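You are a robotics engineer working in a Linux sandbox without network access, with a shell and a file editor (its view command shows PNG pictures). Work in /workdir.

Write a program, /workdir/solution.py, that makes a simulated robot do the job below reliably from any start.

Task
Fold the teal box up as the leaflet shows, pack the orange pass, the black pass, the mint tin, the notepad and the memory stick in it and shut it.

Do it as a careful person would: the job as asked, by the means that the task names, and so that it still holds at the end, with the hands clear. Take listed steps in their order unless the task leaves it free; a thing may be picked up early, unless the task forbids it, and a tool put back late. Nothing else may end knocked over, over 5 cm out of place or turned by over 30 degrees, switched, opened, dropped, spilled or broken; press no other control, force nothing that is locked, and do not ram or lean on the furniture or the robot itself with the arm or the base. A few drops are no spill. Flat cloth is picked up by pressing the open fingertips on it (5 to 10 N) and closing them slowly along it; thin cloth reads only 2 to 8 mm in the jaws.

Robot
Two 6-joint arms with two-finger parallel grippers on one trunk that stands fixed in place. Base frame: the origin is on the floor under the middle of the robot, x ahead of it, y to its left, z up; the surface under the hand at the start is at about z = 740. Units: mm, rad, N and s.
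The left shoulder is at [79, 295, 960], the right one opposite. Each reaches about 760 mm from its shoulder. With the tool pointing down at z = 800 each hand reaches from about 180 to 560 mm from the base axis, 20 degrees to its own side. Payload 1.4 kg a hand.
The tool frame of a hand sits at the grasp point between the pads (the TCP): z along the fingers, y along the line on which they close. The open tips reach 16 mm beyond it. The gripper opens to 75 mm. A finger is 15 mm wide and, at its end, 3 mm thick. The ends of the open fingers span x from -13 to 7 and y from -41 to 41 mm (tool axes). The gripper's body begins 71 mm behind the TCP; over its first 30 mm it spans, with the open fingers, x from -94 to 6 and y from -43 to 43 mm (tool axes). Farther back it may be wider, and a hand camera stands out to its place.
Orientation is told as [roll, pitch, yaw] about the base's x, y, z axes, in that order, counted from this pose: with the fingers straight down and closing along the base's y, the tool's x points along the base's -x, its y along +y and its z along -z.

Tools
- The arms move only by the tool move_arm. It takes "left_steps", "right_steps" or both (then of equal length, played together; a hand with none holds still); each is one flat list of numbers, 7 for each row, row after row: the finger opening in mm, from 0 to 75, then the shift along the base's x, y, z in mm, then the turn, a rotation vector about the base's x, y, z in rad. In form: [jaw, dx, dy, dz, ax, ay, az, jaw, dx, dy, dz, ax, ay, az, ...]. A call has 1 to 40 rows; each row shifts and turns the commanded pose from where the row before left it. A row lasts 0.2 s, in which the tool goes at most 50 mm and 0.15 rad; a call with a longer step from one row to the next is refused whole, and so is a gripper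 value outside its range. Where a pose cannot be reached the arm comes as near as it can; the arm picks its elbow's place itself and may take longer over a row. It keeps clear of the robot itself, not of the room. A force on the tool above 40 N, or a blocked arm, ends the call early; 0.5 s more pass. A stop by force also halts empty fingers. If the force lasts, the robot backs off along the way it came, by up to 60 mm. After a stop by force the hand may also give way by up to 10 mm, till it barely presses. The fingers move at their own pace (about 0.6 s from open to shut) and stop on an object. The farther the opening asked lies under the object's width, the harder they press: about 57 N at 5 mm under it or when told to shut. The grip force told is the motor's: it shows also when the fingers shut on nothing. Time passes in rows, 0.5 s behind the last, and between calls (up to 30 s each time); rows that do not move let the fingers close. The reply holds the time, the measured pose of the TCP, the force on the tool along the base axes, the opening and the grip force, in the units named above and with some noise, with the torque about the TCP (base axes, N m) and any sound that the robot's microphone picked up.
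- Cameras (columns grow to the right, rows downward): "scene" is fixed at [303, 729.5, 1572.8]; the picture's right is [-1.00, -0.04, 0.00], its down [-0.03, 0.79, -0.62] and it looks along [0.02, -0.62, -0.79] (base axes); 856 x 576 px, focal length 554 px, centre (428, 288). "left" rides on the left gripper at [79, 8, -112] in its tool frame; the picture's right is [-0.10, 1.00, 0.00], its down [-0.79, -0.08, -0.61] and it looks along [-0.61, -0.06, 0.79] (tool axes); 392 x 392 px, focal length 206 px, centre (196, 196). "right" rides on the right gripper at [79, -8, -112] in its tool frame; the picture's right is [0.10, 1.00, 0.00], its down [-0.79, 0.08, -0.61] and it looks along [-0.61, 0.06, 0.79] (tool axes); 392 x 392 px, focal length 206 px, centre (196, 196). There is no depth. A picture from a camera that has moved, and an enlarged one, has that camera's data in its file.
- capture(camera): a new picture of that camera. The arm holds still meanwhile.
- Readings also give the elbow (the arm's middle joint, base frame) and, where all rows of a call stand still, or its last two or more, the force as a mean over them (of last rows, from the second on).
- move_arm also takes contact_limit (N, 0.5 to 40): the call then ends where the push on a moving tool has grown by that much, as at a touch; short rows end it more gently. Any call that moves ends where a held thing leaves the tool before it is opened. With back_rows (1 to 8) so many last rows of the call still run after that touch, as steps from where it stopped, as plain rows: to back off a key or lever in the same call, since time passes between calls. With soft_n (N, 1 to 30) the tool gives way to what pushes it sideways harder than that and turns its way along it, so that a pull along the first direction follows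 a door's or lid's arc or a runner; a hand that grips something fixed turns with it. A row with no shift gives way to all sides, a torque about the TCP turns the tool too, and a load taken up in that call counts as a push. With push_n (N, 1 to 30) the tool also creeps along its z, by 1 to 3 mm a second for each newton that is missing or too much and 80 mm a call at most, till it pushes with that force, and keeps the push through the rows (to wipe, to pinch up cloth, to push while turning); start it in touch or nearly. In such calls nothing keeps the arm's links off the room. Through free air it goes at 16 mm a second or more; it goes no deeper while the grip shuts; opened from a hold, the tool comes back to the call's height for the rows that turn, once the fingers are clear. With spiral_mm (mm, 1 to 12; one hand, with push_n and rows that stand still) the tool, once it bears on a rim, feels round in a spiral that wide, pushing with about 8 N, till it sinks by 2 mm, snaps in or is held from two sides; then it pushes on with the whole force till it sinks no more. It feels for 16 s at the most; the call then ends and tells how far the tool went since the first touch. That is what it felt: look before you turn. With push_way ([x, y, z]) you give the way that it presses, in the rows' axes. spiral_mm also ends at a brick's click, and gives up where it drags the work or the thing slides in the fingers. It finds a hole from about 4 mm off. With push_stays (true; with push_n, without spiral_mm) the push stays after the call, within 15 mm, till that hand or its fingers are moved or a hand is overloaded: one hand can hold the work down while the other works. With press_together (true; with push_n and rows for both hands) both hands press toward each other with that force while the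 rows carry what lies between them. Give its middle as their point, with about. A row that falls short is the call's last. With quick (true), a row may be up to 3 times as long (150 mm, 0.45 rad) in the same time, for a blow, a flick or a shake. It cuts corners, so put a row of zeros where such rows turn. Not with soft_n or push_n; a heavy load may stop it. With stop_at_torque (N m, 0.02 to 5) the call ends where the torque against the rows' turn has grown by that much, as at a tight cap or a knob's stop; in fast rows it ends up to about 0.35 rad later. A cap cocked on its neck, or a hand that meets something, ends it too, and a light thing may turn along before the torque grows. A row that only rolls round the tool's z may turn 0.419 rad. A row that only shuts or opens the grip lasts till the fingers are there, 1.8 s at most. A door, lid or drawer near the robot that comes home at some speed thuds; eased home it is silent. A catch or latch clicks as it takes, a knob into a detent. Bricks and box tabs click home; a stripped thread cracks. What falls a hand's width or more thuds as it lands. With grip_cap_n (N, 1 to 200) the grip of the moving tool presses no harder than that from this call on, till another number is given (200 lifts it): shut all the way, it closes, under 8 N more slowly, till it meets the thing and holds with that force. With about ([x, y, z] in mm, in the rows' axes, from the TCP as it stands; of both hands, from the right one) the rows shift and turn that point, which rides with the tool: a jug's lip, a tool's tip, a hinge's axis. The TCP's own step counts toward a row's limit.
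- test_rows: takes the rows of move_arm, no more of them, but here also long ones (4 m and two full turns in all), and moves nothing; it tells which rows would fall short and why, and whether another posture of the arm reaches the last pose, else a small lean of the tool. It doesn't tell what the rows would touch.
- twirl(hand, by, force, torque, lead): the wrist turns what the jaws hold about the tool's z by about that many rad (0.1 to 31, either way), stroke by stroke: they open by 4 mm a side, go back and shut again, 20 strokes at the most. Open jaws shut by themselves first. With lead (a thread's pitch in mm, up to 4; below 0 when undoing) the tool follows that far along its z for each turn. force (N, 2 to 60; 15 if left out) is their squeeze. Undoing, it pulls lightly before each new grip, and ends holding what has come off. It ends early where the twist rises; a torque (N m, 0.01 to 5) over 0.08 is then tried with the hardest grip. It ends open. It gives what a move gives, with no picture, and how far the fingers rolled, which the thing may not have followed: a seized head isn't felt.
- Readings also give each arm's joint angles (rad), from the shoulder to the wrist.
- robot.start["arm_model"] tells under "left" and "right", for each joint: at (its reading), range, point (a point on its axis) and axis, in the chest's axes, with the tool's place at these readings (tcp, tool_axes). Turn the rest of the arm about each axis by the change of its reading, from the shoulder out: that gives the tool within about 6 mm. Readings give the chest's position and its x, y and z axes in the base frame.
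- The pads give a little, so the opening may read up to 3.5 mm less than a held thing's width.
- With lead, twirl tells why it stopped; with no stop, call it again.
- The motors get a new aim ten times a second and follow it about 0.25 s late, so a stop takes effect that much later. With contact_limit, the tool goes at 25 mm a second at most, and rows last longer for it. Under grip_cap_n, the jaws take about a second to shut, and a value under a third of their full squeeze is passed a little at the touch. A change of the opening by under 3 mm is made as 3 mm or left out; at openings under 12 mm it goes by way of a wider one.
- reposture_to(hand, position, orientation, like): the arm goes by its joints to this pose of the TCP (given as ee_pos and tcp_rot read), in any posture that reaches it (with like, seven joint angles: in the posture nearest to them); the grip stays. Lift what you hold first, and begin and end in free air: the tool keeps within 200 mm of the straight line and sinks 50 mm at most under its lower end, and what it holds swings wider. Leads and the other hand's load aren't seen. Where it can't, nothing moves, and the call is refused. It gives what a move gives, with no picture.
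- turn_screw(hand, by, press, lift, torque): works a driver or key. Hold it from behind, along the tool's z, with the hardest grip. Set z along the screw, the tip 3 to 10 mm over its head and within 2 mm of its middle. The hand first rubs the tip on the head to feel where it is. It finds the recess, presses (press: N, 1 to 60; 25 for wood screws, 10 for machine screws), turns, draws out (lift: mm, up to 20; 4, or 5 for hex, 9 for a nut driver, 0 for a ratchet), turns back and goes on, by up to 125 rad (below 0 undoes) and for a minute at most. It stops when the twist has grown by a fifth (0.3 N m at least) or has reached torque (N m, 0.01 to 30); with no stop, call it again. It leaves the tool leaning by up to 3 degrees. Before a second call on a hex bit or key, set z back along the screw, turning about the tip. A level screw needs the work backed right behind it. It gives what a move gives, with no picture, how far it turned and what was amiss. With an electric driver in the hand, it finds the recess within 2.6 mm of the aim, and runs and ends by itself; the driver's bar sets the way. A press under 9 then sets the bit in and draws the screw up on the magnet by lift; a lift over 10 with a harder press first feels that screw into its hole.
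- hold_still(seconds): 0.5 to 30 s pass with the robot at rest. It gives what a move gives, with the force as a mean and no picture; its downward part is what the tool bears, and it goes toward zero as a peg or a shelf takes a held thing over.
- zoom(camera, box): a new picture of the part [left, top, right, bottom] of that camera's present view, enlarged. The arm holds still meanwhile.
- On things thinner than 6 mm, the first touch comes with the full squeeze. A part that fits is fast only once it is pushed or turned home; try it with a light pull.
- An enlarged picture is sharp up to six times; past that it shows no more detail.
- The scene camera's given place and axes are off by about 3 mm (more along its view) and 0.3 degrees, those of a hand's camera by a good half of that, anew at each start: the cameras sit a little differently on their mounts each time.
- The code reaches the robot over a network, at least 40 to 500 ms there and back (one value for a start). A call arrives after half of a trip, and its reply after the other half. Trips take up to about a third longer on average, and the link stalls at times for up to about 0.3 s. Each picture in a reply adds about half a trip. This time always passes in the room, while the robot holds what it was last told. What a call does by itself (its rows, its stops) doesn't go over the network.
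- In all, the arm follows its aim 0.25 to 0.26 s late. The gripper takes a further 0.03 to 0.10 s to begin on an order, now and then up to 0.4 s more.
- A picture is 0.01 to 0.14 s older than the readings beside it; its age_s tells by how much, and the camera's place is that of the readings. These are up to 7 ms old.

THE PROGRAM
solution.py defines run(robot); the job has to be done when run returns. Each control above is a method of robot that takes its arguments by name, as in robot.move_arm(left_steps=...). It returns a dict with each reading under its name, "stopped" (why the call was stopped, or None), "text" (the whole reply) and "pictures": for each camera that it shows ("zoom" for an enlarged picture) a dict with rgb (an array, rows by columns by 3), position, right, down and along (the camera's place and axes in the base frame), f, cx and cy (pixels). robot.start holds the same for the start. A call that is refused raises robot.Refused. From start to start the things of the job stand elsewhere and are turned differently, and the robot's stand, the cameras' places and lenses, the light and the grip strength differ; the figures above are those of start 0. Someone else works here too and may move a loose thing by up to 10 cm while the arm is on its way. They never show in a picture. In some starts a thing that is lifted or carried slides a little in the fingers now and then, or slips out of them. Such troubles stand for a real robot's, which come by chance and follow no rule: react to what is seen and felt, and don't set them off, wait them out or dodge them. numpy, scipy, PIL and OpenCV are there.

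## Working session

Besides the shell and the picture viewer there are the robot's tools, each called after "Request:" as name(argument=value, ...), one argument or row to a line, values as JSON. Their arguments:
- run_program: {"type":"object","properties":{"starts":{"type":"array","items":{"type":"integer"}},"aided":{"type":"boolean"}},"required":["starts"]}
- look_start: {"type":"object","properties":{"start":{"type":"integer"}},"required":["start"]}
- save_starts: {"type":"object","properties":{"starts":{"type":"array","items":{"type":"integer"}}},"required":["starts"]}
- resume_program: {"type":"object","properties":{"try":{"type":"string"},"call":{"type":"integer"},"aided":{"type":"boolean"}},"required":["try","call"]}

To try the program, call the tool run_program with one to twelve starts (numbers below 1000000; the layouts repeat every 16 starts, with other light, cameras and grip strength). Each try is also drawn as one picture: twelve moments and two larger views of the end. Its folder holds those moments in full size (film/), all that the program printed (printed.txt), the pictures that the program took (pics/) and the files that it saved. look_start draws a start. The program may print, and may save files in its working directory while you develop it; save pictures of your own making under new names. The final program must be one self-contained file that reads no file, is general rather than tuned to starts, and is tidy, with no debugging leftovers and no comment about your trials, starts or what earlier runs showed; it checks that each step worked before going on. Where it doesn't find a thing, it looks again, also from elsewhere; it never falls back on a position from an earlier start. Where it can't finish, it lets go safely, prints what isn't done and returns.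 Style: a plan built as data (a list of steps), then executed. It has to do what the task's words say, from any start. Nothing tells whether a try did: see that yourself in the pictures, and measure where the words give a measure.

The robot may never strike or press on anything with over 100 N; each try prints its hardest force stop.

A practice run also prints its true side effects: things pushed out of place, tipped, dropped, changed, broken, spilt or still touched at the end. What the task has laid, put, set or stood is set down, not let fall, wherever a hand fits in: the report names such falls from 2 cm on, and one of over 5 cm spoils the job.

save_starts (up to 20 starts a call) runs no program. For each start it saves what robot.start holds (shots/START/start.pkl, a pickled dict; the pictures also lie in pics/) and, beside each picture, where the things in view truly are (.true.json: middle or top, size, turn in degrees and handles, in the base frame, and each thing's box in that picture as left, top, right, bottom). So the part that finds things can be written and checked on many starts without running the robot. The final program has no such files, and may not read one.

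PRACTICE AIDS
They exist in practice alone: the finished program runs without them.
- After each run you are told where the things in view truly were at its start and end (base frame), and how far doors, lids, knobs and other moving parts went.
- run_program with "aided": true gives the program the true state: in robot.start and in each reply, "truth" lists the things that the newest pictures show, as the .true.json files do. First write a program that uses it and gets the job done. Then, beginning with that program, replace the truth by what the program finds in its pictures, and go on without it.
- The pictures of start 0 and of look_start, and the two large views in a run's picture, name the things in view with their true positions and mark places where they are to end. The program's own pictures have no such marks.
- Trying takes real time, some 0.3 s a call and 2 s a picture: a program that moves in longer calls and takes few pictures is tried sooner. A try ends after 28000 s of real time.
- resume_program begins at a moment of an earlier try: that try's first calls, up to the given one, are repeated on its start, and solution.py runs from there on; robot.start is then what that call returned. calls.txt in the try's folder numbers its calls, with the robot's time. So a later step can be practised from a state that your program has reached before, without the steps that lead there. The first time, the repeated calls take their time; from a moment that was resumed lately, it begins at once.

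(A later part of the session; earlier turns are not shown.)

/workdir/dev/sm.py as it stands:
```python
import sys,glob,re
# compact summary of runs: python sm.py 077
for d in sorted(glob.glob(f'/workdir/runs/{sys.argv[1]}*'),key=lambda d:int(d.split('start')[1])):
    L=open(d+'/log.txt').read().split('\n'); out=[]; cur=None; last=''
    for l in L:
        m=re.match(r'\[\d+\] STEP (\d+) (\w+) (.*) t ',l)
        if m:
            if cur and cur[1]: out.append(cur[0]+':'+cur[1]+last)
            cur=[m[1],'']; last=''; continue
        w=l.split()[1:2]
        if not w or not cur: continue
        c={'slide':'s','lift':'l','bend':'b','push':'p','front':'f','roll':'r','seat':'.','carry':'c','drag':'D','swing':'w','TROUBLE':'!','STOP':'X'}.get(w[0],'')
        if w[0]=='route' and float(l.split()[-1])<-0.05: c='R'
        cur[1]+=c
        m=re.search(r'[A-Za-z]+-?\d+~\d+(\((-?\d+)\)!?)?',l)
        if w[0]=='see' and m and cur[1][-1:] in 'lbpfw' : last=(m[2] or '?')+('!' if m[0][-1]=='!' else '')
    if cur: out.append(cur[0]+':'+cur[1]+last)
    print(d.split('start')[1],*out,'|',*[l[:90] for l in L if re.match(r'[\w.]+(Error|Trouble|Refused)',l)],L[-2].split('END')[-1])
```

Request:
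run_program(
  starts=[6,10,2,3,4,9,13,14],
  aided=true,
)

```text
start 6: the program ran to its end; ended at 1161 s after 568 calls; force stops 1, the hardest at 40 N; side effects: none; picture: runs/077_start6/film.png
truly, at the start (base frame, mm): teal box middle [509.0, 59.0, 741.0], turned 13.0 degrees; orange pass middle [446.0, -266.0, 748.0], turned 48.0 degrees; teal box inside top [508.0, 60.0, 743.0], turned 13.0 degrees; black pass middle [682.0, -235.0, 748.0], turned -95.0 degrees; mint tin middle [541.0, 587.0, 749.0], turned -12.0 degrees; notepad middle [449.0, 536.0, 749.0], turned -7.0 degrees; memory stick middle [704.0, 374.0, 749.0], turned 113.0 degrees; teal box left lid wing middle [336.0, 259.0, 741.0], turned to 0.0 degrees (shut 90.0, open 0.0); teal box left back ear middle [352.0, 143.0, 741.0], turned to 0.0 degrees (shut 90.0, open 0.0); teal box lid middle [456.0, 284.0, 741.0], turned to 0.0 degrees (shut 90.0, open 0.0); green lanyard head middle [450.0, -689.0, 795.0], turned -90.0 degrees; teal box lid flap middle [431.0, 389.0, 741.0], turned to 0.0 degrees (shut 90.0, open 0.0); teal box back wall middle [482.0, 174.0, 741.0], turned to -0.0 degrees (shut 90.0, open 0.0); teal box left side middle [379.0, 28.0, 741.0], turned to 0.0 degrees (shut 90.0, open 0.0); teal box right lid wing middle [575.0, 315.0, 741.0], turned to 0.0 degrees (shut 90.0, open 0.0); long lanyard rest middle [441.0, -765.0, 765.0], turned -90.0 degrees
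truly, at the end (base frame, mm): teal box middle [414.0, 104.0, 742.0], turned -6.0 degrees; orange pass middle [440.0, -270.0, 748.0], turned 38.0 degrees; teal box inside top [414.0, 105.0, 743.0], turned -6.0 degrees; black pass middle [529.0, -252.0, 748.0], turned -95.0 degrees; mint tin middle [387.0, 644.0, 749.0], turned 2.0 degrees; notepad middle [449.0, 536.0, 749.0], turned -7.0 degrees; memory stick middle [387.0, 504.0, 749.0], turned 138.0 degrees; teal box inner wall middle [395.0, -73.0, 744.0], turned to -1.3 degrees (shut 90.0, open 0.0); teal box wall top middle [398.0, -44.0, 742.0], turned to 6.2 degrees (shut 90.0, open 0.0); teal box front wall middle [401.0, -14.0, 742.0], turned to -0.0 degrees (shut 90.0, open 0.0); teal box left front ear middle [325.0, 21.0, 770.0], turned to 82.6 degrees (shut 90.0, open 0.0); teal box right front ear middle [484.0, 8.0, 771.0], turned to 91.3 degrees (shut 90.0, open 0.0); teal box left side middle [306.0, 115.0, 768.0], turned to 85.9 degrees (shut 90.0, open 0.0); teal box right side middle [523.0, 92.0, 768.0], turned to 84.6 degrees (shut 90.0, open 0.0); teal box left back ear middle [345.0, 199.0, 770.0], turned to 92.1 degrees (shut 90.0, open 0.0); teal box right back ear middle [503.0, 177.0, 771.0], turned to 100.7 degrees (shut 90.0, open 0.0)
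truly, parts that move: teal box left lid wing turns from 90 (shut) to 0 (open) degrees: 0 at the start, 0 to 0 on the way, 0 at the end; teal box left back ear turns from 90 (shut) to 0 (open) degrees: 0 at the start, -78.2 to 154.9 on the way, 92.1 at the end; teal box lid turns from 90 (shut) to 0 (open) degrees: 0 at the start, 0 to 0 on the way, 0 at the end; teal box lid flap turns from 90 (shut) to 0 (open) degrees: 0 at the start, 0 to 0 on the way, 0 at the end; teal box back wall turns from 90 (shut) to 0 (open) degrees: -0 at the start, -0 to -0 on the way, -0 at the end; teal box left side turns from 90 (shut) to 0 (open) degrees: 0 at the start, 0 to 160.9 on the way, 85.9 at the end; teal box right lid wing turns from 90 (shut) to 0 (open) degrees: 0 at the start, 0 to 0.1 on the way, 0.1 at the end; teal box left front ear turns from 90 (shut) to 0 (open) degrees: -0 at the start, -78.3 to 139.6 on the way, 82.6 at the end
EXC

start 10: the program ran to its end; ended at 906 s after 509 calls; force stops 0; side effects: none; picture: runs/077_start10/film.png
truly, at the start (base frame, mm): teal box middle [425.0, 141.0, 741.0], turned 143.0 degrees; orange pass middle [414.0, -241.0, 748.0], turned -172.0 degrees; black pass middle [616.0, -221.0, 748.0], turned -101.0 degrees; mint tin middle [332.0, 510.0, 749.0], turned -69.0 degrees; notepad middle [540.0, 431.0, 749.0], turned -12.0 degrees; memory stick middle [427.0, 521.0, 749.0], turned 106.0 degrees; teal box lid middle [285.0, -43.0, 741.0], turned to -0.0 degrees (shut 90.0, open 0.0); teal box right side middle [319.0, 222.0, 741.0], turned to 0.0 degrees (shut 90.0, open 0.0); teal box back wall middle [354.0, 47.0, 741.0], turned to -0.0 degrees (shut 90.0, open 0.0); teal box right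 lid wing middle [185.0, 29.0, 741.0], turned to 0.0 degrees (shut 90.0, open 0.0); teal box right front ear middle [391.0, 315.0, 741.0], turned to 0.0 degrees (shut 90.0, open 0.0); teal box right back ear middle [248.0, 128.0, 741.0], turned to 0.0 degrees (shut 90.0, open 0.0); teal box lid flap middle [219.0, -129.0, 741.0], turned to 0.0 degrees (shut 90.0, open 0.0); teal box left lid wing middle [381.0, -120.0, 741.0], turned to 0.0 degrees (shut 90.0, open 0.0); teal box left back ear middle [460.0, -33.0, 741.0], turned to 0.0 degrees (shut 90.0, open 0.0); teal box front wall middle [497.0, 235.0, 741.0], turned to -0.0 degrees (shut 90.0, open 0.0)
truly, at the end (base frame, mm): teal box middle [389.0, 59.0, 742.0], turned 178.0 degrees; orange pass middle [402.0, -317.0, 748.0], turned 178.0 degrees; teal box inside top [389.0, 57.0, 743.0], turned 178.0 degrees; black pass middle [552.0, -298.0, 748.0], turned -111.0 degrees; mint tin middle [332.0, 510.0, 749.0], turned -69.0 degrees; notepad middle [540.0, 431.0, 749.0], turned -12.0 degrees; memory stick middle [427.0, 521.0, 749.0], turned 106.0 degrees; teal box inner wall middle [396.0, 236.0, 742.0], turned to 0.0 degrees (shut 90.0, open 0.0); teal box wall top middle [395.0, 207.0, 742.0], turned to 0.5 degrees (shut 90.0, open 0.0); teal box front wall middle [393.0, 177.0, 742.0], turned to -0.0 degrees (shut 90.0, open 0.0); teal box right front ear middle [313.0, 152.0, 770.0], turned to 85.2 degrees (shut 90.0, open 0.0); teal box left front ear middle [472.0, 144.0, 771.0], turned to 89.8 degrees (shut 90.0, open 0.0); teal box right side middle [281.0, 63.0, 768.0], turned to 85.6 degrees (shut 90.0, open 0.0); teal box left side middle [498.0, 55.0, 768.0], turned to 84.3 degrees (shut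 90.0, open 0.0); teal box right back ear middle [307.0, -26.0, 770.0], turned to 91.9 degrees (shut 90.0, open 0.0); teal box left back ear middle [467.0, -27.0, 771.0], turned to 99.6 degrees (shut 90.0, open 0.0)
truly, parts that move: teal box lid turns from 90 (shut) to 0 (open) degrees: -0 at the start, -0.1 to -0 on the way, 0 at the end; teal box right side turns from 90 (shut) to 0 (open) degrees: 0 at the start, 0 to 159.8 on the way, 85.6 at the end; teal box back wall turns from 90 (shut) to 0 (open) degrees: -0 at the start, -0 to 0.1 on the way, 0 at the end; teal box right lid wing turns from 90 (shut) to 0 (open) degrees: 0 at the start, 0 to 0 on the way, 0 at the end; teal box right front ear turns from 90 (shut) to 0 (open) degrees: 0 at the start, -71.4 to 143.9 on the way, 85.2 at the end; teal box right back ear turns from 90 (shut) to 0 (open) degrees: 0 at the start, -74.8 to 154.6 on the way, 91.9 at the end; teal box lid flap turns from 90 (shut) to 0 (open) degrees: 0 at the start, 0 to 0 on the way, 0 at the end; teal box left lid wing turns from 90 (shut) to 0 (open) degrees: 0 at the start, 0 to 0.1 on the way, 0.1 at the end
EXC

start 2: the program ran to its end; ended at 1693 s after 855 calls; force stops 0; side effects: none; picture: runs/077_start2/film.png
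truly, at the start (base frame, mm): teal box middle [419.0, -103.0, 741.0], turned -3.0 degrees; orange pass middle [321.0, -409.0, 748.0], turned 29.0 degrees; teal box inside top [419.0, -102.0, 743.0], turned -3.0 degrees; black pass middle [567.0, -400.0, 748.0], turned 39.0 degrees; mint tin middle [531.0, 318.0, 749.0], turned 171.0 degrees; notepad middle [352.0, 313.0, 749.0], turned 52.0 degrees; memory stick middle [613.0, 414.0, 749.0], turned 155.0 degrees; green lanyard head middle [350.0, -789.0, 795.0], turned -90.0 degrees; teal box inner wall middle [410.0, -281.0, 741.0], turned to -0.0 degrees (shut 90.0, open 0.0); teal box wall top middle [411.0, -251.0, 741.0], turned to -0.0 degrees (shut 90.0, open 0.0); teal box left front ear middle [280.0, -214.0, 741.0], turned to -0.0 degrees (shut 90.0, open 0.0); teal box front wall middle [413.0, -222.0, 741.0], turned to -0.0 degrees (shut 90.0, open 0.0); teal box lid flap middle [436.0, 236.0, 741.0], turned to 0.0 degrees (shut 90.0, open 0.0); long lanyard rest middle [341.0, -865.0, 765.0], turned -90.0 degrees; teal box left lid wing middle [308.0, 137.0, 741.0], turned to 0.0 degrees (shut 90.0, open 0.0); teal box right front ear middle [545.0, -228.0, 741.0], turned to -0.0 degrees (shut 90.0, open 0.0)
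truly, at the end (base frame, mm): teal box middle [409.0, -7.0, 741.0], turned 9.0 degrees; teal box inside top [408.0, -5.0, 743.0], turned 9.0 degrees; green lanyard head middle [350.0, -789.0, 795.0], turned -90.0 degrees; teal box left front ear middle [347.0, -107.0, 768.0], turned to 89.6 degrees (shut 90.0, open 0.0)
truly, parts that move: teal box inner wall turns from 90 (shut) to 0 (open) degrees: -0 at the start, -1.2 to 110.9 on the way, 99.7 at the end; teal box wall top turns from 90 (shut) to 0 (open) degrees: -0 at the start, -0 to 81.6 on the way, 79.4 at the end; teal box left front ear turns from 90 (shut) to 0 (open) degrees: -0 at the start, -76.3 to 138.6 on the way, 89.6 at the end; teal box front wall turns from 90 (shut) to 0 (open) degrees: -0 at the start, -0.1 to 90.5 on the way, 89.6 at the end; teal box lid flap turns from 90 (shut) to 0 (open) degrees: 0 at the start, 0 to 138.5 on the way, 88.6 at the end; teal box left lid wing turns from 90 (shut) to 0 (open) degrees: 0 at the start, 0 to 155.8 on the way, 91.1 at the end; teal box right front ear turns from 90 (shut) to 0 (open) degrees: -0 at the start, -76.7 to 155.1 on the way, 89.6 at the end; teal box left side turns from 90 (shut) to 0 (open) degrees: 0 at the start, 0 to 160.3 on the way, 88.9 at the end

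start 3: the program ran to its end; ended at 1312 s after 692 calls; force stops 0; side effects: black pass was let fall 5 cm into its place; picture: runs/077_start3/film.png
truly, at the start (base frame, mm): teal box middle [374.0, -178.0, 741.0], turned 15.0 degrees; orange pass middle [288.0, -488.0, 748.0], turned 118.0 degrees; teal box inside top [374.0, -176.0, 743.0], turned 15.0 degrees; black pass middle [593.0, -508.0, 748.0], turned 126.0 degrees; mint tin middle [272.0, 257.0, 749.0], turned 60.0 degrees; notepad middle [374.0, 344.0, 749.0], turned 155.0 degrees; memory stick middle [613.0, 230.0, 749.0], turned 9.0 degrees; teal box lid middle [315.0, 46.0, 741.0], turned to 0.0 degrees (shut 90.0, open 0.0); teal box lid flap middle [288.0, 151.0, 741.0], turned to 0.0 degrees (shut 90.0, open 0.0); teal box left lid wing middle [196.0, 18.0, 741.0], turned to 0.0 degrees (shut 90.0, open 0.0); teal box back wall middle [344.0, -63.0, 741.0], turned to -0.0 degrees (shut 90.0, open 0.0); teal box right lid wing middle [433.0, 81.0, 741.0], turned to 0.0 degrees (shut 90.0, open 0.0); teal box left side middle [245.0, -211.0, 741.0], turned to 0.0 degrees (shut 90.0, open 0.0); teal box left back ear middle [216.0, -98.0, 741.0], turned to 0.0 degrees (shut 90.0, open 0.0); teal box left front ear middle [275.0, -325.0, 741.0], turned to -0.0 degrees (shut 90.0, open 0.0); teal box front wall middle [404.0, -292.0, 741.0], turned to -0.0 degrees (shut 90.0, open 0.0)
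truly, at the end (base frame, mm): teal box middle [390.0, -55.0, 741.0], turned -8.0 degrees; orange pass middle [335.0, -73.0, 751.0], turned 173.0 degrees; teal box inside top [390.0, -53.0, 743.0], turned -8.0 degrees; black pass middle [442.0, -85.0, 751.0], turned 174.0 degrees; mint tin middle [269.0, 257.0, 749.0], turned 55.0 degrees; notepad middle [374.0, 344.0, 749.0], turned 155.0 degrees; memory stick middle [467.0, 403.0, 749.0], turned 29.0 degrees; teal box left lid wing middle [319.0, 183.0, 794.0], turned to 90.7 degrees (shut 90.0, open 0.0); teal box lid flap middle [431.0, 252.0, 814.0], turned to 83.3 degrees (shut 90.0, open 0.0); teal box lid middle [420.0, 171.0, 773.0], turned to -1.6 degrees (shut 90.0, open 0.0); teal box left back ear middle [324.0, 41.0, 769.0], turned to 93.2 degrees (shut 90.0, open 0.0); teal box back wall middle [406.0, 62.0, 748.0], turned to 14.2 degrees (shut 90.0, open 0.0); teal box right lid wing middle [520.0, 157.0, 794.0], turned to 92.8 degrees (shut 90.0, open 0.0); teal box left side middle [284.0, -41.0, 768.0], turned to 88.8 degrees (shut 90.0, open 0.0); teal box right back ear middle [479.0, 18.0, 769.0], turned to 98.8 degrees (shut 90.0, open 0.0); teal box left front ear middle [302.0, -132.0, 769.0], turned to 89.6 degrees (shut 90.0, open 0.0)
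truly, parts that move: teal box lid turns from 90 (shut) to 0 (open) degrees: 0 at the start, -1.6 to 9.8 on the way, -1.6 at the end; teal box lid flap turns from 90 (shut) to 0 (open) degrees: 0 at the start, 0 to 140.7 on the way, 83.3 at the end; teal box left lid wing turns from 90 (shut) to 0 (open) degrees: 0 at the start, 0 to 152.5 on the way, 90.7 at the end; teal box back wall turns from 90 (shut) to 0 (open) degrees: -0 at the start, -0 to 14.2 on the way, 14.2 at the end; teal box right lid wing turns from 90 (shut) to 0 (open) degrees: 0 at the start, 0 to 155.8 on the way, 92.8 at the end; teal box left side turns from 90 (shut) to 0 (open) degrees: 0 at the start, 0 to 160.3 on the way, 88.8 at the end; teal box left back ear turns from 90 (shut) to 0 (open) degrees: 0 at the start, -76.6 to 157 on the way, 93.2 at the end; teal box left front ear turns from 90 (shut) to 0 (open) degrees: -0 at the start, -76.6 to 140.8 on the way, 89.6 at the end
EXC

start 4: the program ran to its end; ended at 1037 s after 562 calls; force stops 0; side effects: none; picture: runs/077_start4/film.png
truly, at the start (base frame, mm): teal box middle [522.0, -85.0, 741.0], turned 32.0 degrees; orange pass middle [418.0, -334.0, 748.0], turned 51.0 degrees; teal box inside top [521.0, -84.0, 743.0], turned 32.0 degrees; black pass middle [631.0, -383.0, 748.0], turned 0.0 degrees; mint tin middle [536.0, 287.0, 749.0], turned -44.0 degrees; notepad middle [651.0, 494.0, 749.0], turned -43.0 degrees; memory stick middle [446.0, 491.0, 749.0], turned 15.0 degrees; teal box left back ear middle [347.0, -55.0, 741.0], turned to 0.0 degrees (shut 90.0, open 0.0); teal box left side middle [408.0, -155.0, 741.0], turned to 0.0 degrees (shut 90.0, open 0.0); teal box left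 lid wing middle [294.0, 51.0, 741.0], turned to 0.0 degrees (shut 90.0, open 0.0); teal box left front ear middle [470.0, -255.0, 741.0], turned to -0.0 degrees (shut 90.0, open 0.0); teal box back wall middle [460.0, 16.0, 741.0], turned to -0.0 degrees (shut 90.0, open 0.0); teal box lid middle [401.0, 112.0, 741.0], turned to -0.0 degrees (shut 90.0, open 0.0); teal box front wall middle [584.0, -186.0, 741.0], turned to -0.0 degrees (shut 90.0, open 0.0); teal box wall top middle [599.0, -211.0, 741.0], turned to -0.0 degrees (shut 90.0, open 0.0); teal box inner wall middle [615.0, -236.0, 741.0], turned to -0.0 degrees (shut 90.0, open 0.0)
truly, at the end (base frame, mm): teal box middle [401.0, -65.0, 742.0], turned 4.0 degrees; orange pass middle [396.0, -443.0, 748.0], turned 33.0 degrees; teal box inside top [401.0, -63.0, 743.0], turned 4.0 degrees; black pass middle [526.0, -439.0, 748.0], turned -12.0 degrees; mint tin middle [393.0, 413.0, 749.0], turned -22.0 degrees; notepad middle [396.0, 554.0, 749.0], turned -23.0 degrees; memory stick middle [446.0, 491.0, 749.0], turned 15.0 degrees; teal box right back ear middle [473.0, 22.0, 767.0], turned to 102.2 degrees (shut 90.0, open 0.0); teal box inner wall middle [408.0, -170.0, 805.0], turned to 57.6 degrees (shut 90.0, open 0.0); teal box wall top middle [409.0, -190.0, 786.0], turned to 33.8 degrees (shut 90.0, open 0.0); teal box back wall middle [394.0, 53.0, 741.0], turned to -0.0 degrees (shut 90.0, open 0.0); teal box left back ear middle [320.0, 17.0, 767.0], turned to 92.8 degrees (shut 90.0, open 0.0); teal box right side middle [506.0, -58.0, 768.0], turned to 91.9 degrees (shut 90.0, open 0.0); teal box left front ear middle [330.0, -158.0, 767.0], turned to 89.0 degrees (shut 90.0, open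 0.0); teal box front wall middle [408.0, -173.0, 762.0], turned to 49.9 degrees (shut 90.0, open 0.0); teal box left side middle [296.0, -71.0, 768.0], turned to 91.9 degrees (shut 90.0, open 0.0)
truly, parts that move: teal box left back ear turns from 90 (shut) to 0 (open) degrees: 0 at the start, -78.3 to 156.1 on the way, 92.8 at the end; teal box left side turns from 90 (shut) to 0 (open) degrees: 0 at the start, 0 to 160.9 on the way, 91.9 at the end; teal box left lid wing turns from 90 (shut) to 0 (open) degrees: 0 at the start, 0 to 0.1 on the way, 0.1 at the end; teal box left front ear turns from 90 (shut) to 0 (open) degrees: -0 at the start, -78.3 to 139.1 on the way, 89 at the end; teal box back wall turns from 90 (shut) to 0 (open) degrees: -0 at the start, -0 to 1.5 on the way, -0 at the end; teal box lid turns from 90 (shut) to 0 (open) degrees: -0 at the start, -0.1 to -0 on the way, 0 at the end; teal box front wall turns from 90 (shut) to 0 (open) degrees: -0 at the start, -0.1 to 90.5 on the way, 49.9 at the end; teal box wall top turns from 90 (shut) to 0 (open) degrees: -0 at the start, -0 to 97.9 on the way, 33.8 at the end
EXC

start 9: the program ran to its end; ended at 815 s after 448 calls; force stops 1, the hardest at 40 N; side effects: none; picture: runs/077_start9/film.png
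truly, at the start (base frame, mm): teal box middle [445.0, -4.0, 741.0], turned -12.0 degrees; orange pass middle [350.0, -358.0, 748.0], turned -114.0 degrees; teal box inside top [445.0, -2.0, 743.0], turned -12.0 degrees; black pass middle [497.0, -427.0, 748.0], turned 24.0 degrees; mint tin middle [320.0, 384.0, 749.0], turned 46.0 degrees; notepad middle [396.0, 506.0, 749.0], turned 95.0 degrees; memory stick middle [506.0, 429.0, 749.0], turned 133.0 degrees; teal box left lid wing middle [373.0, 251.0, 741.0], turned to 0.0 degrees (shut 90.0, open 0.0); teal box left back ear middle [338.0, 138.0, 741.0], turned to 0.0 degrees (shut 90.0, open 0.0); teal box left front ear middle [290.0, -92.0, 741.0], turned to -0.0 degrees (shut 90.0, open 0.0); teal box left side middle [314.0, 23.0, 741.0], turned to 0.0 degrees (shut 90.0, open 0.0); teal box lid middle [492.0, 222.0, 741.0], turned to 0.0 degrees (shut 90.0, open 0.0); teal box back wall middle [469.0, 112.0, 741.0], turned to -0.0 degrees (shut 90.0, open 0.0); teal box front wall middle [420.0, -120.0, 741.0], turned to -0.0 degrees (shut 90.0, open 0.0); teal box wall top middle [414.0, -149.0, 741.0], turned to -0.0 degrees (shut 90.0, open 0.0); teal box inner wall middle [408.0, -178.0, 741.0], turned to -0.0 degrees (shut 90.0, open 0.0)
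truly, at the end (base frame, mm): teal box middle [395.0, 24.0, 742.0], turned -4.0 degrees; orange pass middle [350.0, -358.0, 748.0], turned -114.0 degrees; teal box inside top [395.0, 26.0, 743.0], turned -4.0 degrees; black pass middle [497.0, -427.0, 748.0], turned 24.0 degrees; mint tin middle [315.0, 407.0, 749.0], turned 40.0 degrees; notepad middle [396.0, 506.0, 749.0], turned 95.0 degrees; memory stick middle [506.0, 429.0, 749.0], turned 133.0 degrees; teal box inner wall middle [384.0, -153.0, 742.0], turned to 0.2 degrees (shut 90.0, open 0.0); teal box wall top middle [386.0, -124.0, 742.0], turned to 0.5 degrees (shut 90.0, open 0.0); teal box front wall middle [388.0, -94.0, 742.0], turned to -0.0 degrees (shut 90.0, open 0.0); teal box left front ear middle [310.0, -63.0, 770.0], turned to 80.4 degrees (shut 90.0, open 0.0); teal box right front ear middle [469.0, -68.0, 771.0], turned to 92.4 degrees (shut 90.0, open 0.0); teal box left side middle [287.0, 31.0, 768.0], turned to 85.4 degrees (shut 90.0, open 0.0); teal box right side middle [504.0, 17.0, 768.0], turned to 84.4 degrees (shut 90.0, open 0.0); teal box left back ear middle [321.0, 115.0, 770.0], turned to 95.4 degrees (shut 90.0, open 0.0); teal box right back ear middle [481.0, 102.0, 771.0], turned to 99.6 degrees (shut 90.0, open 0.0)
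truly, parts that move: teal box left lid wing turns from 90 (shut) to 0 (open) degrees: 0 at the start, 0 to 0.1 on the way, 0.1 at the end; teal box left back ear turns from 90 (shut) to 0 (open) degrees: 0 at the start, -77.4 to 160.3 on the way, 95.4 at the end; teal box left front ear turns from 90 (shut) to 0 (open) degrees: -0 at the start, -77.5 to 136.1 on the way, 80.4 at the end; teal box left side turns from 90 (shut) to 0 (open) degrees: 0 at the start, 0 to 160.6 on the way, 85.4 at the end; teal box lid turns from 90 (shut) to 0 (open) degrees: 0 at the start, 0 to 0 on the way, 0 at the end; teal box back wall turns from 90 (shut) to 0 (open) degrees: -0 at the start, -0 to 0.1 on the way, -0 at the end; teal box front wall turns from 90 (shut) to 0 (open) degrees: -0 at the start, -0.1 to 0.3 on the way, -0 at the end; teal box wall top turns from 90 (shut) to 0 (open) degrees: -0 at the start, -0 to 0.5 on the way, 0.5 at the end
EXC

start 13: the program ran to its end; ended at 983 s after 521 calls; force stops 0; side effects: none; picture: runs/077_start13/film.png
truly, at the start (base frame, mm): teal box middle [382.0, -137.0, 741.0], turned 31.0 degrees; orange pass middle [371.0, -456.0, 748.0], turned -34.0 degrees; teal box inside top [381.0, -136.0, 743.0], turned 31.0 degrees; black pass middle [572.0, -341.0, 748.0], turned 129.0 degrees; mint tin middle [492.0, 338.0, 749.0], turned -11.0 degrees; notepad middle [458.0, 226.0, 749.0], turned -91.0 degrees; memory stick middle [537.0, 448.0, 749.0], turned -5.0 degrees; teal box right lid wing middle [368.0, 128.0, 741.0], turned to 0.0 degrees (shut 90.0, open 0.0); teal box left side middle [268.0, -205.0, 741.0], turned to 0.0 degrees (shut 90.0, open 0.0); teal box lid middle [264.0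, 62.0, 741.0], turned to -0.0 degrees (shut 90.0, open 0.0); teal box lid flap middle [208.0, 155.0, 741.0], turned to 0.0 degrees (shut 90.0, open 0.0); teal box left back ear middle [208.0, -104.0, 741.0], turned to 0.0 degrees (shut 90.0, open 0.0); teal box back wall middle [322.0, -35.0, 741.0], turned to -0.0 degrees (shut 90.0, open 0.0); teal box left front ear middle [328.0, -306.0, 741.0], turned to -0.0 degrees (shut 90.0, open 0.0); teal box right back ear middle [436.0, 32.0, 741.0], turned to 0.0 degrees (shut 90.0, open 0.0); teal box front wall middle [443.0, -239.0, 741.0], turned to -0.0 degrees (shut 90.0, open 0.0)
truly, at the end (base frame, mm): teal box middle [348.0, -67.0, 742.0], turned 6.0 degrees; orange pass middle [371.0, -456.0, 748.0], turned -34.0 degrees; teal box inside top [348.0, -65.0, 743.0], turned 6.0 degrees; black pass middle [572.0, -341.0, 748.0], turned 129.0 degrees; mint tin middle [492.0, 338.0, 749.0], turned -11.0 degrees; notepad middle [395.0, 504.0, 749.0], turned -46.0 degrees; memory stick middle [537.0, 448.0, 749.0], turned -5.0 degrees; teal box right back ear middle [416.0, 23.0, 767.0], turned to 101.6 degrees (shut 90.0, open 0.0); teal box inner wall middle [359.0, -172.0, 806.0], turned to 62.3 degrees (shut 90.0, open 0.0); teal box back wall middle [336.0, 51.0, 741.0], turned to -0.0 degrees (shut 90.0, open 0.0); teal box wall top middle [361.0, -192.0, 786.0], turned to 28.1 degrees (shut 90.0, open 0.0); teal box left back ear middle [263.0, 11.0, 767.0], turned to 93.6 degrees (shut 90.0, open 0.0); teal box right side middle [453.0, -56.0, 768.0], turned to 92.0 degrees (shut 90.0, open 0.0); teal box front wall middle [359.0, -175.0, 762.0], turned to 51.3 degrees (shut 90.0, open 0.0); teal box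 left front ear middle [281.0, -163.0, 767.0], turned to 88.6 degrees (shut 90.0, open 0.0); teal box left side middle [243.0, -78.0, 768.0], turned to 91.9 degrees (shut 90.0, open 0.0)
truly, parts that move: teal box right lid wing turns from 90 (shut) to 0 (open) degrees: 0 at the start, 0 to 0.1 on the way, 0.1 at the end; teal box left side turns from 90 (shut) to 0 (open) degrees: 0 at the start, 0 to 159.8 on the way, 91.9 at the end; teal box lid turns from 90 (shut) to 0 (open) degrees: -0 at the start, -0 to -0 on the way, 0 at the end; teal box lid flap turns from 90 (shut) to 0 (open) degrees: 0 at the start, 0 to 0 on the way, 0 at the end; teal box left back ear turns from 90 (shut) to 0 (open) degrees: 0 at the start, -75 to 157.2 on the way, 93.6 at the end; teal box back wall turns from 90 (shut) to 0 (open) degrees: -0 at the start, -0 to 3.4 on the way, -0 at the end; teal box left front ear turns from 90 (shut) to 0 (open) degrees: -0 at the start, -73.5 to 140.1 on the way, 88.6 at the end; teal box right back ear turns from 90 (shut) to 0 (open) degrees: 0 at the start, -75.5 to 170.8 on the way, 101.6 at the end
EXC

start 14: the program ran to its end; ended at 1278 s after 629 calls; force stops 0; side effects: none; picture: runs/077_start14/film.png
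truly, at the start (base frame, mm): teal box middle [454.0, 42.0, 741.0], turned -10.0 degrees; orange pass middle [347.0, -234.0, 748.0], turned 11.0 degrees; teal box inside top [454.0, 44.0, 743.0], turned -10.0 degrees; black pass middle [705.0, -250.0, 748.0], turned 34.0 degrees; mint tin middle [535.0, 450.0, 749.0], turned -5.0 degrees; notepad middle [545.0, 578.0, 749.0], turned 167.0 degrees; memory stick middle [340.0, 483.0, 749.0], turned -162.0 degrees; teal box left front ear middle [303.0, -51.0, 741.0], turned to -0.0 degrees (shut 90.0, open 0.0); teal box left lid wing middle [374.0, 295.0, 741.0], turned to 0.0 degrees (shut 90.0, open 0.0); teal box left back ear middle [343.0, 181.0, 741.0], turned to 0.0 degrees (shut 90.0, open 0.0); teal box left side middle [323.0, 65.0, 741.0], turned to 0.0 degrees (shut 90.0, open 0.0); teal box lid middle [494.0, 270.0, 741.0], turned to 0.0 degrees (shut 90.0, open 0.0); teal box back wall middle [474.0, 159.0, 741.0], turned to -0.0 degrees (shut 90.0, open 0.0); teal box front wall middle [434.0, -74.0, 741.0], turned to -0.0 degrees (shut 90.0, open 0.0); teal box wall top middle [428.0, -104.0, 741.0], turned to -0.0 degrees (shut 90.0, open 0.0); teal box inner wall middle [423.0, -133.0, 741.0], turned to -0.0 degrees (shut 90.0, open 0.0)
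truly, at the end (base frame, mm): teal box middle [349.0, 167.0, 742.0], turned -2.0 degrees; orange pass middle [347.0, -234.0, 748.0], turned 11.0 degrees; teal box inside top [349.0, 168.0, 743.0], turned -2.0 degrees; mint tin middle [336.0, 602.0, 749.0], turned 24.0 degrees; notepad middle [409.0, 637.0, 749.0], turned -177.0 degrees; memory stick middle [436.0, 568.0, 749.0], turned -159.0 degrees; teal box inner wall middle [342.0, -11.0, 742.0], turned to -0.3 degrees (shut 90.0, open 0.0); teal box wall top middle [343.0, 19.0, 742.0], turned to 0.6 degrees (shut 90.0, open 0.0); teal box front wall middle [344.0, 48.0, 742.0], turned to -0.0 degrees (shut 90.0, open 0.0); teal box left front ear middle [266.0, 79.0, 770.0], turned to 84.1 degrees (shut 90.0, open 0.0); teal box right front ear middle [425.0, 76.0, 771.0], turned to 91.3 degrees (shut 90.0, open 0.0); teal box left side middle [241.0, 171.0, 768.0], turned to 85.5 degrees (shut 90.0, open 0.0); teal box right side middle [458.0, 162.0, 768.0], turned to 84.4 degrees (shut 90.0, open 0.0); teal box left lid wing middle [236.0, 406.0, 742.0], turned to 0.1 degrees (shut 90.0, open 0.0); teal box lid flap middle [363.0, 506.0, 742.0], turned to 0.0 degrees (shut 90.0, open 0.0); teal box lid middle [358.0, 398.0, 741.0], turned to 0.0 degrees (shut 90.0, open 0.0)
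truly, parts that move: teal box left front ear turns from 90 (shut) to 0 (open) degrees: -0 at the start, -77.6 to 142.1 on the way, 84.1 at the end; teal box left lid wing turns from 90 (shut) to 0 (open) degrees: 0 at the start, 0 to 0.1 on the way, 0.1 at the end; teal box left back ear turns from 90 (shut) to 0 (open) degrees: 0 at the start, -77.5 to 156.8 on the way, 93.3 at the end; teal box left side turns from 90 (shut) to 0 (open) degrees: 0 at the start, 0 to 160.6 on the way, 85.5 at the end; teal box lid turns from 90 (shut) to 0 (open) degrees: 0 at the start, 0 to 0 on the way, 0 at the end; teal box back wall turns from 90 (shut) to 0 (open) degrees: -0 at the start, -0 to 0.1 on the way, -0 at the end; teal box front wall turns from 90 (shut) to 0 (open) degrees: -0 at the start, -0.1 to -0 on the way, -0 at the end; teal box wall top turns from 90 (shut) to 0 (open) degrees: -0 at the start, -0 to 0.6 on the way, 0.6 at the end
EXC
```

```bash
cd /workdir/dev; python sm.py 077
```

```text
2 4:c 5:sll59 6:p-44 7:slllll54 8:p-43 9:sp-23 10:p95 11:csp-22 12:p99 13:sllllllllllll52 14:f45 15:r. 16:lllb93 17:sllllllb93 18:lllb82! 19:s 20:c 21:c 22:c 23:c 24:c 30:w? |  cpu 89 clock 1693.0
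3 1:c!c!c!c! 4:c 5:lll58 6:p-39 7:sllll58 8:p-44 9:sp-22 10:p94 11:sp-26 12:p99 13:slll56 14:f43 15:r... 16:llb93 17:slllb91 18:lllb83 19:s 20:c 21:c!cc 22:c! | solmod.Trouble: the mint tin doesn't stay as it should  cpu 70 clock None
4 1:c!c!c!c 3:c 5:cssslll58 6:p-41 7:sslllll59 8:p-45 9:p-27 10:p93 11:cssp-26 12:p102 13:lllll54 14:f41 15:rrrr | solmod.Trouble: the front wall doesn't stay as it should  cpu 63 clock None
6 1:DD 2:c 4:Dc 5:slllll59 6:p-25 7:sslll59 8:p-45 9:p-22 10:p92 11:ssp-17 12:p101 13:ssllllllllX!lll5 | solmod.Trouble: the wall top doesn't stay as it should  cpu 63 clock None
9 5:slll59 6:p-22 7:sllX!35 8:p-44 9:p-25 10:p96 11:sp-19 12:p100 13:sllllllllllll1 | solmod.Trouble: the wall top doesn't stay as it should  cpu 54 clock None
10 1:c 5:lllll57 6:p-40 7:csslll55 8:p-43 9:sp-21 10:p100 11:sp-22 12:p92 13:sllllllllllll0 | solmod.Trouble: the wall top doesn't stay as it should  cpu 56 clock None
13 5:ssslll50 6:sp-42 7:sllll59 8:p-42 9:cssp-21 10:p94 11:sp-22 12:p102 13:sllllll62 14:f41 15:srr.....rr | solmod.Trouble: the front wall doesn't stay as it should  cpu 69 clock None
14 1:c!c!c!c! 3:c 5:ssll54 6:p-43 7:ccsslll52 8:p-44 9:p-26 10:p94 11:ssp-34 12:sp96 13:llllllllllll0 | solmod.Trouble: the wall top doesn't stay as it should  cpu 70 clock None
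```

```bash
cd /workdir; ls dev; ls runs | tail -20
```

```text
arms.py
box.py
build.sh
calls.py
dry.py
ed.py
exp.py
exp_070_tuck.py
eyes.py
geo.py
harness.py
lay.py
lg.sh
load.py
look.py
maps.py
moves.py
pics.py
res.py
room.py
setmain.py
sm.py
survey.py
t.py
things.py
tools.py
vt.py
ways.py
work.py
073_start3
073_start4
073_start5
073_start6
073_start7
073_start9
074_start0
074_start1
075_start0
076_start0
076_start10
076_start6
077_start10
077_start13
077_start14
077_start2
077_start3
077_start4
077_start6
077_start9
```

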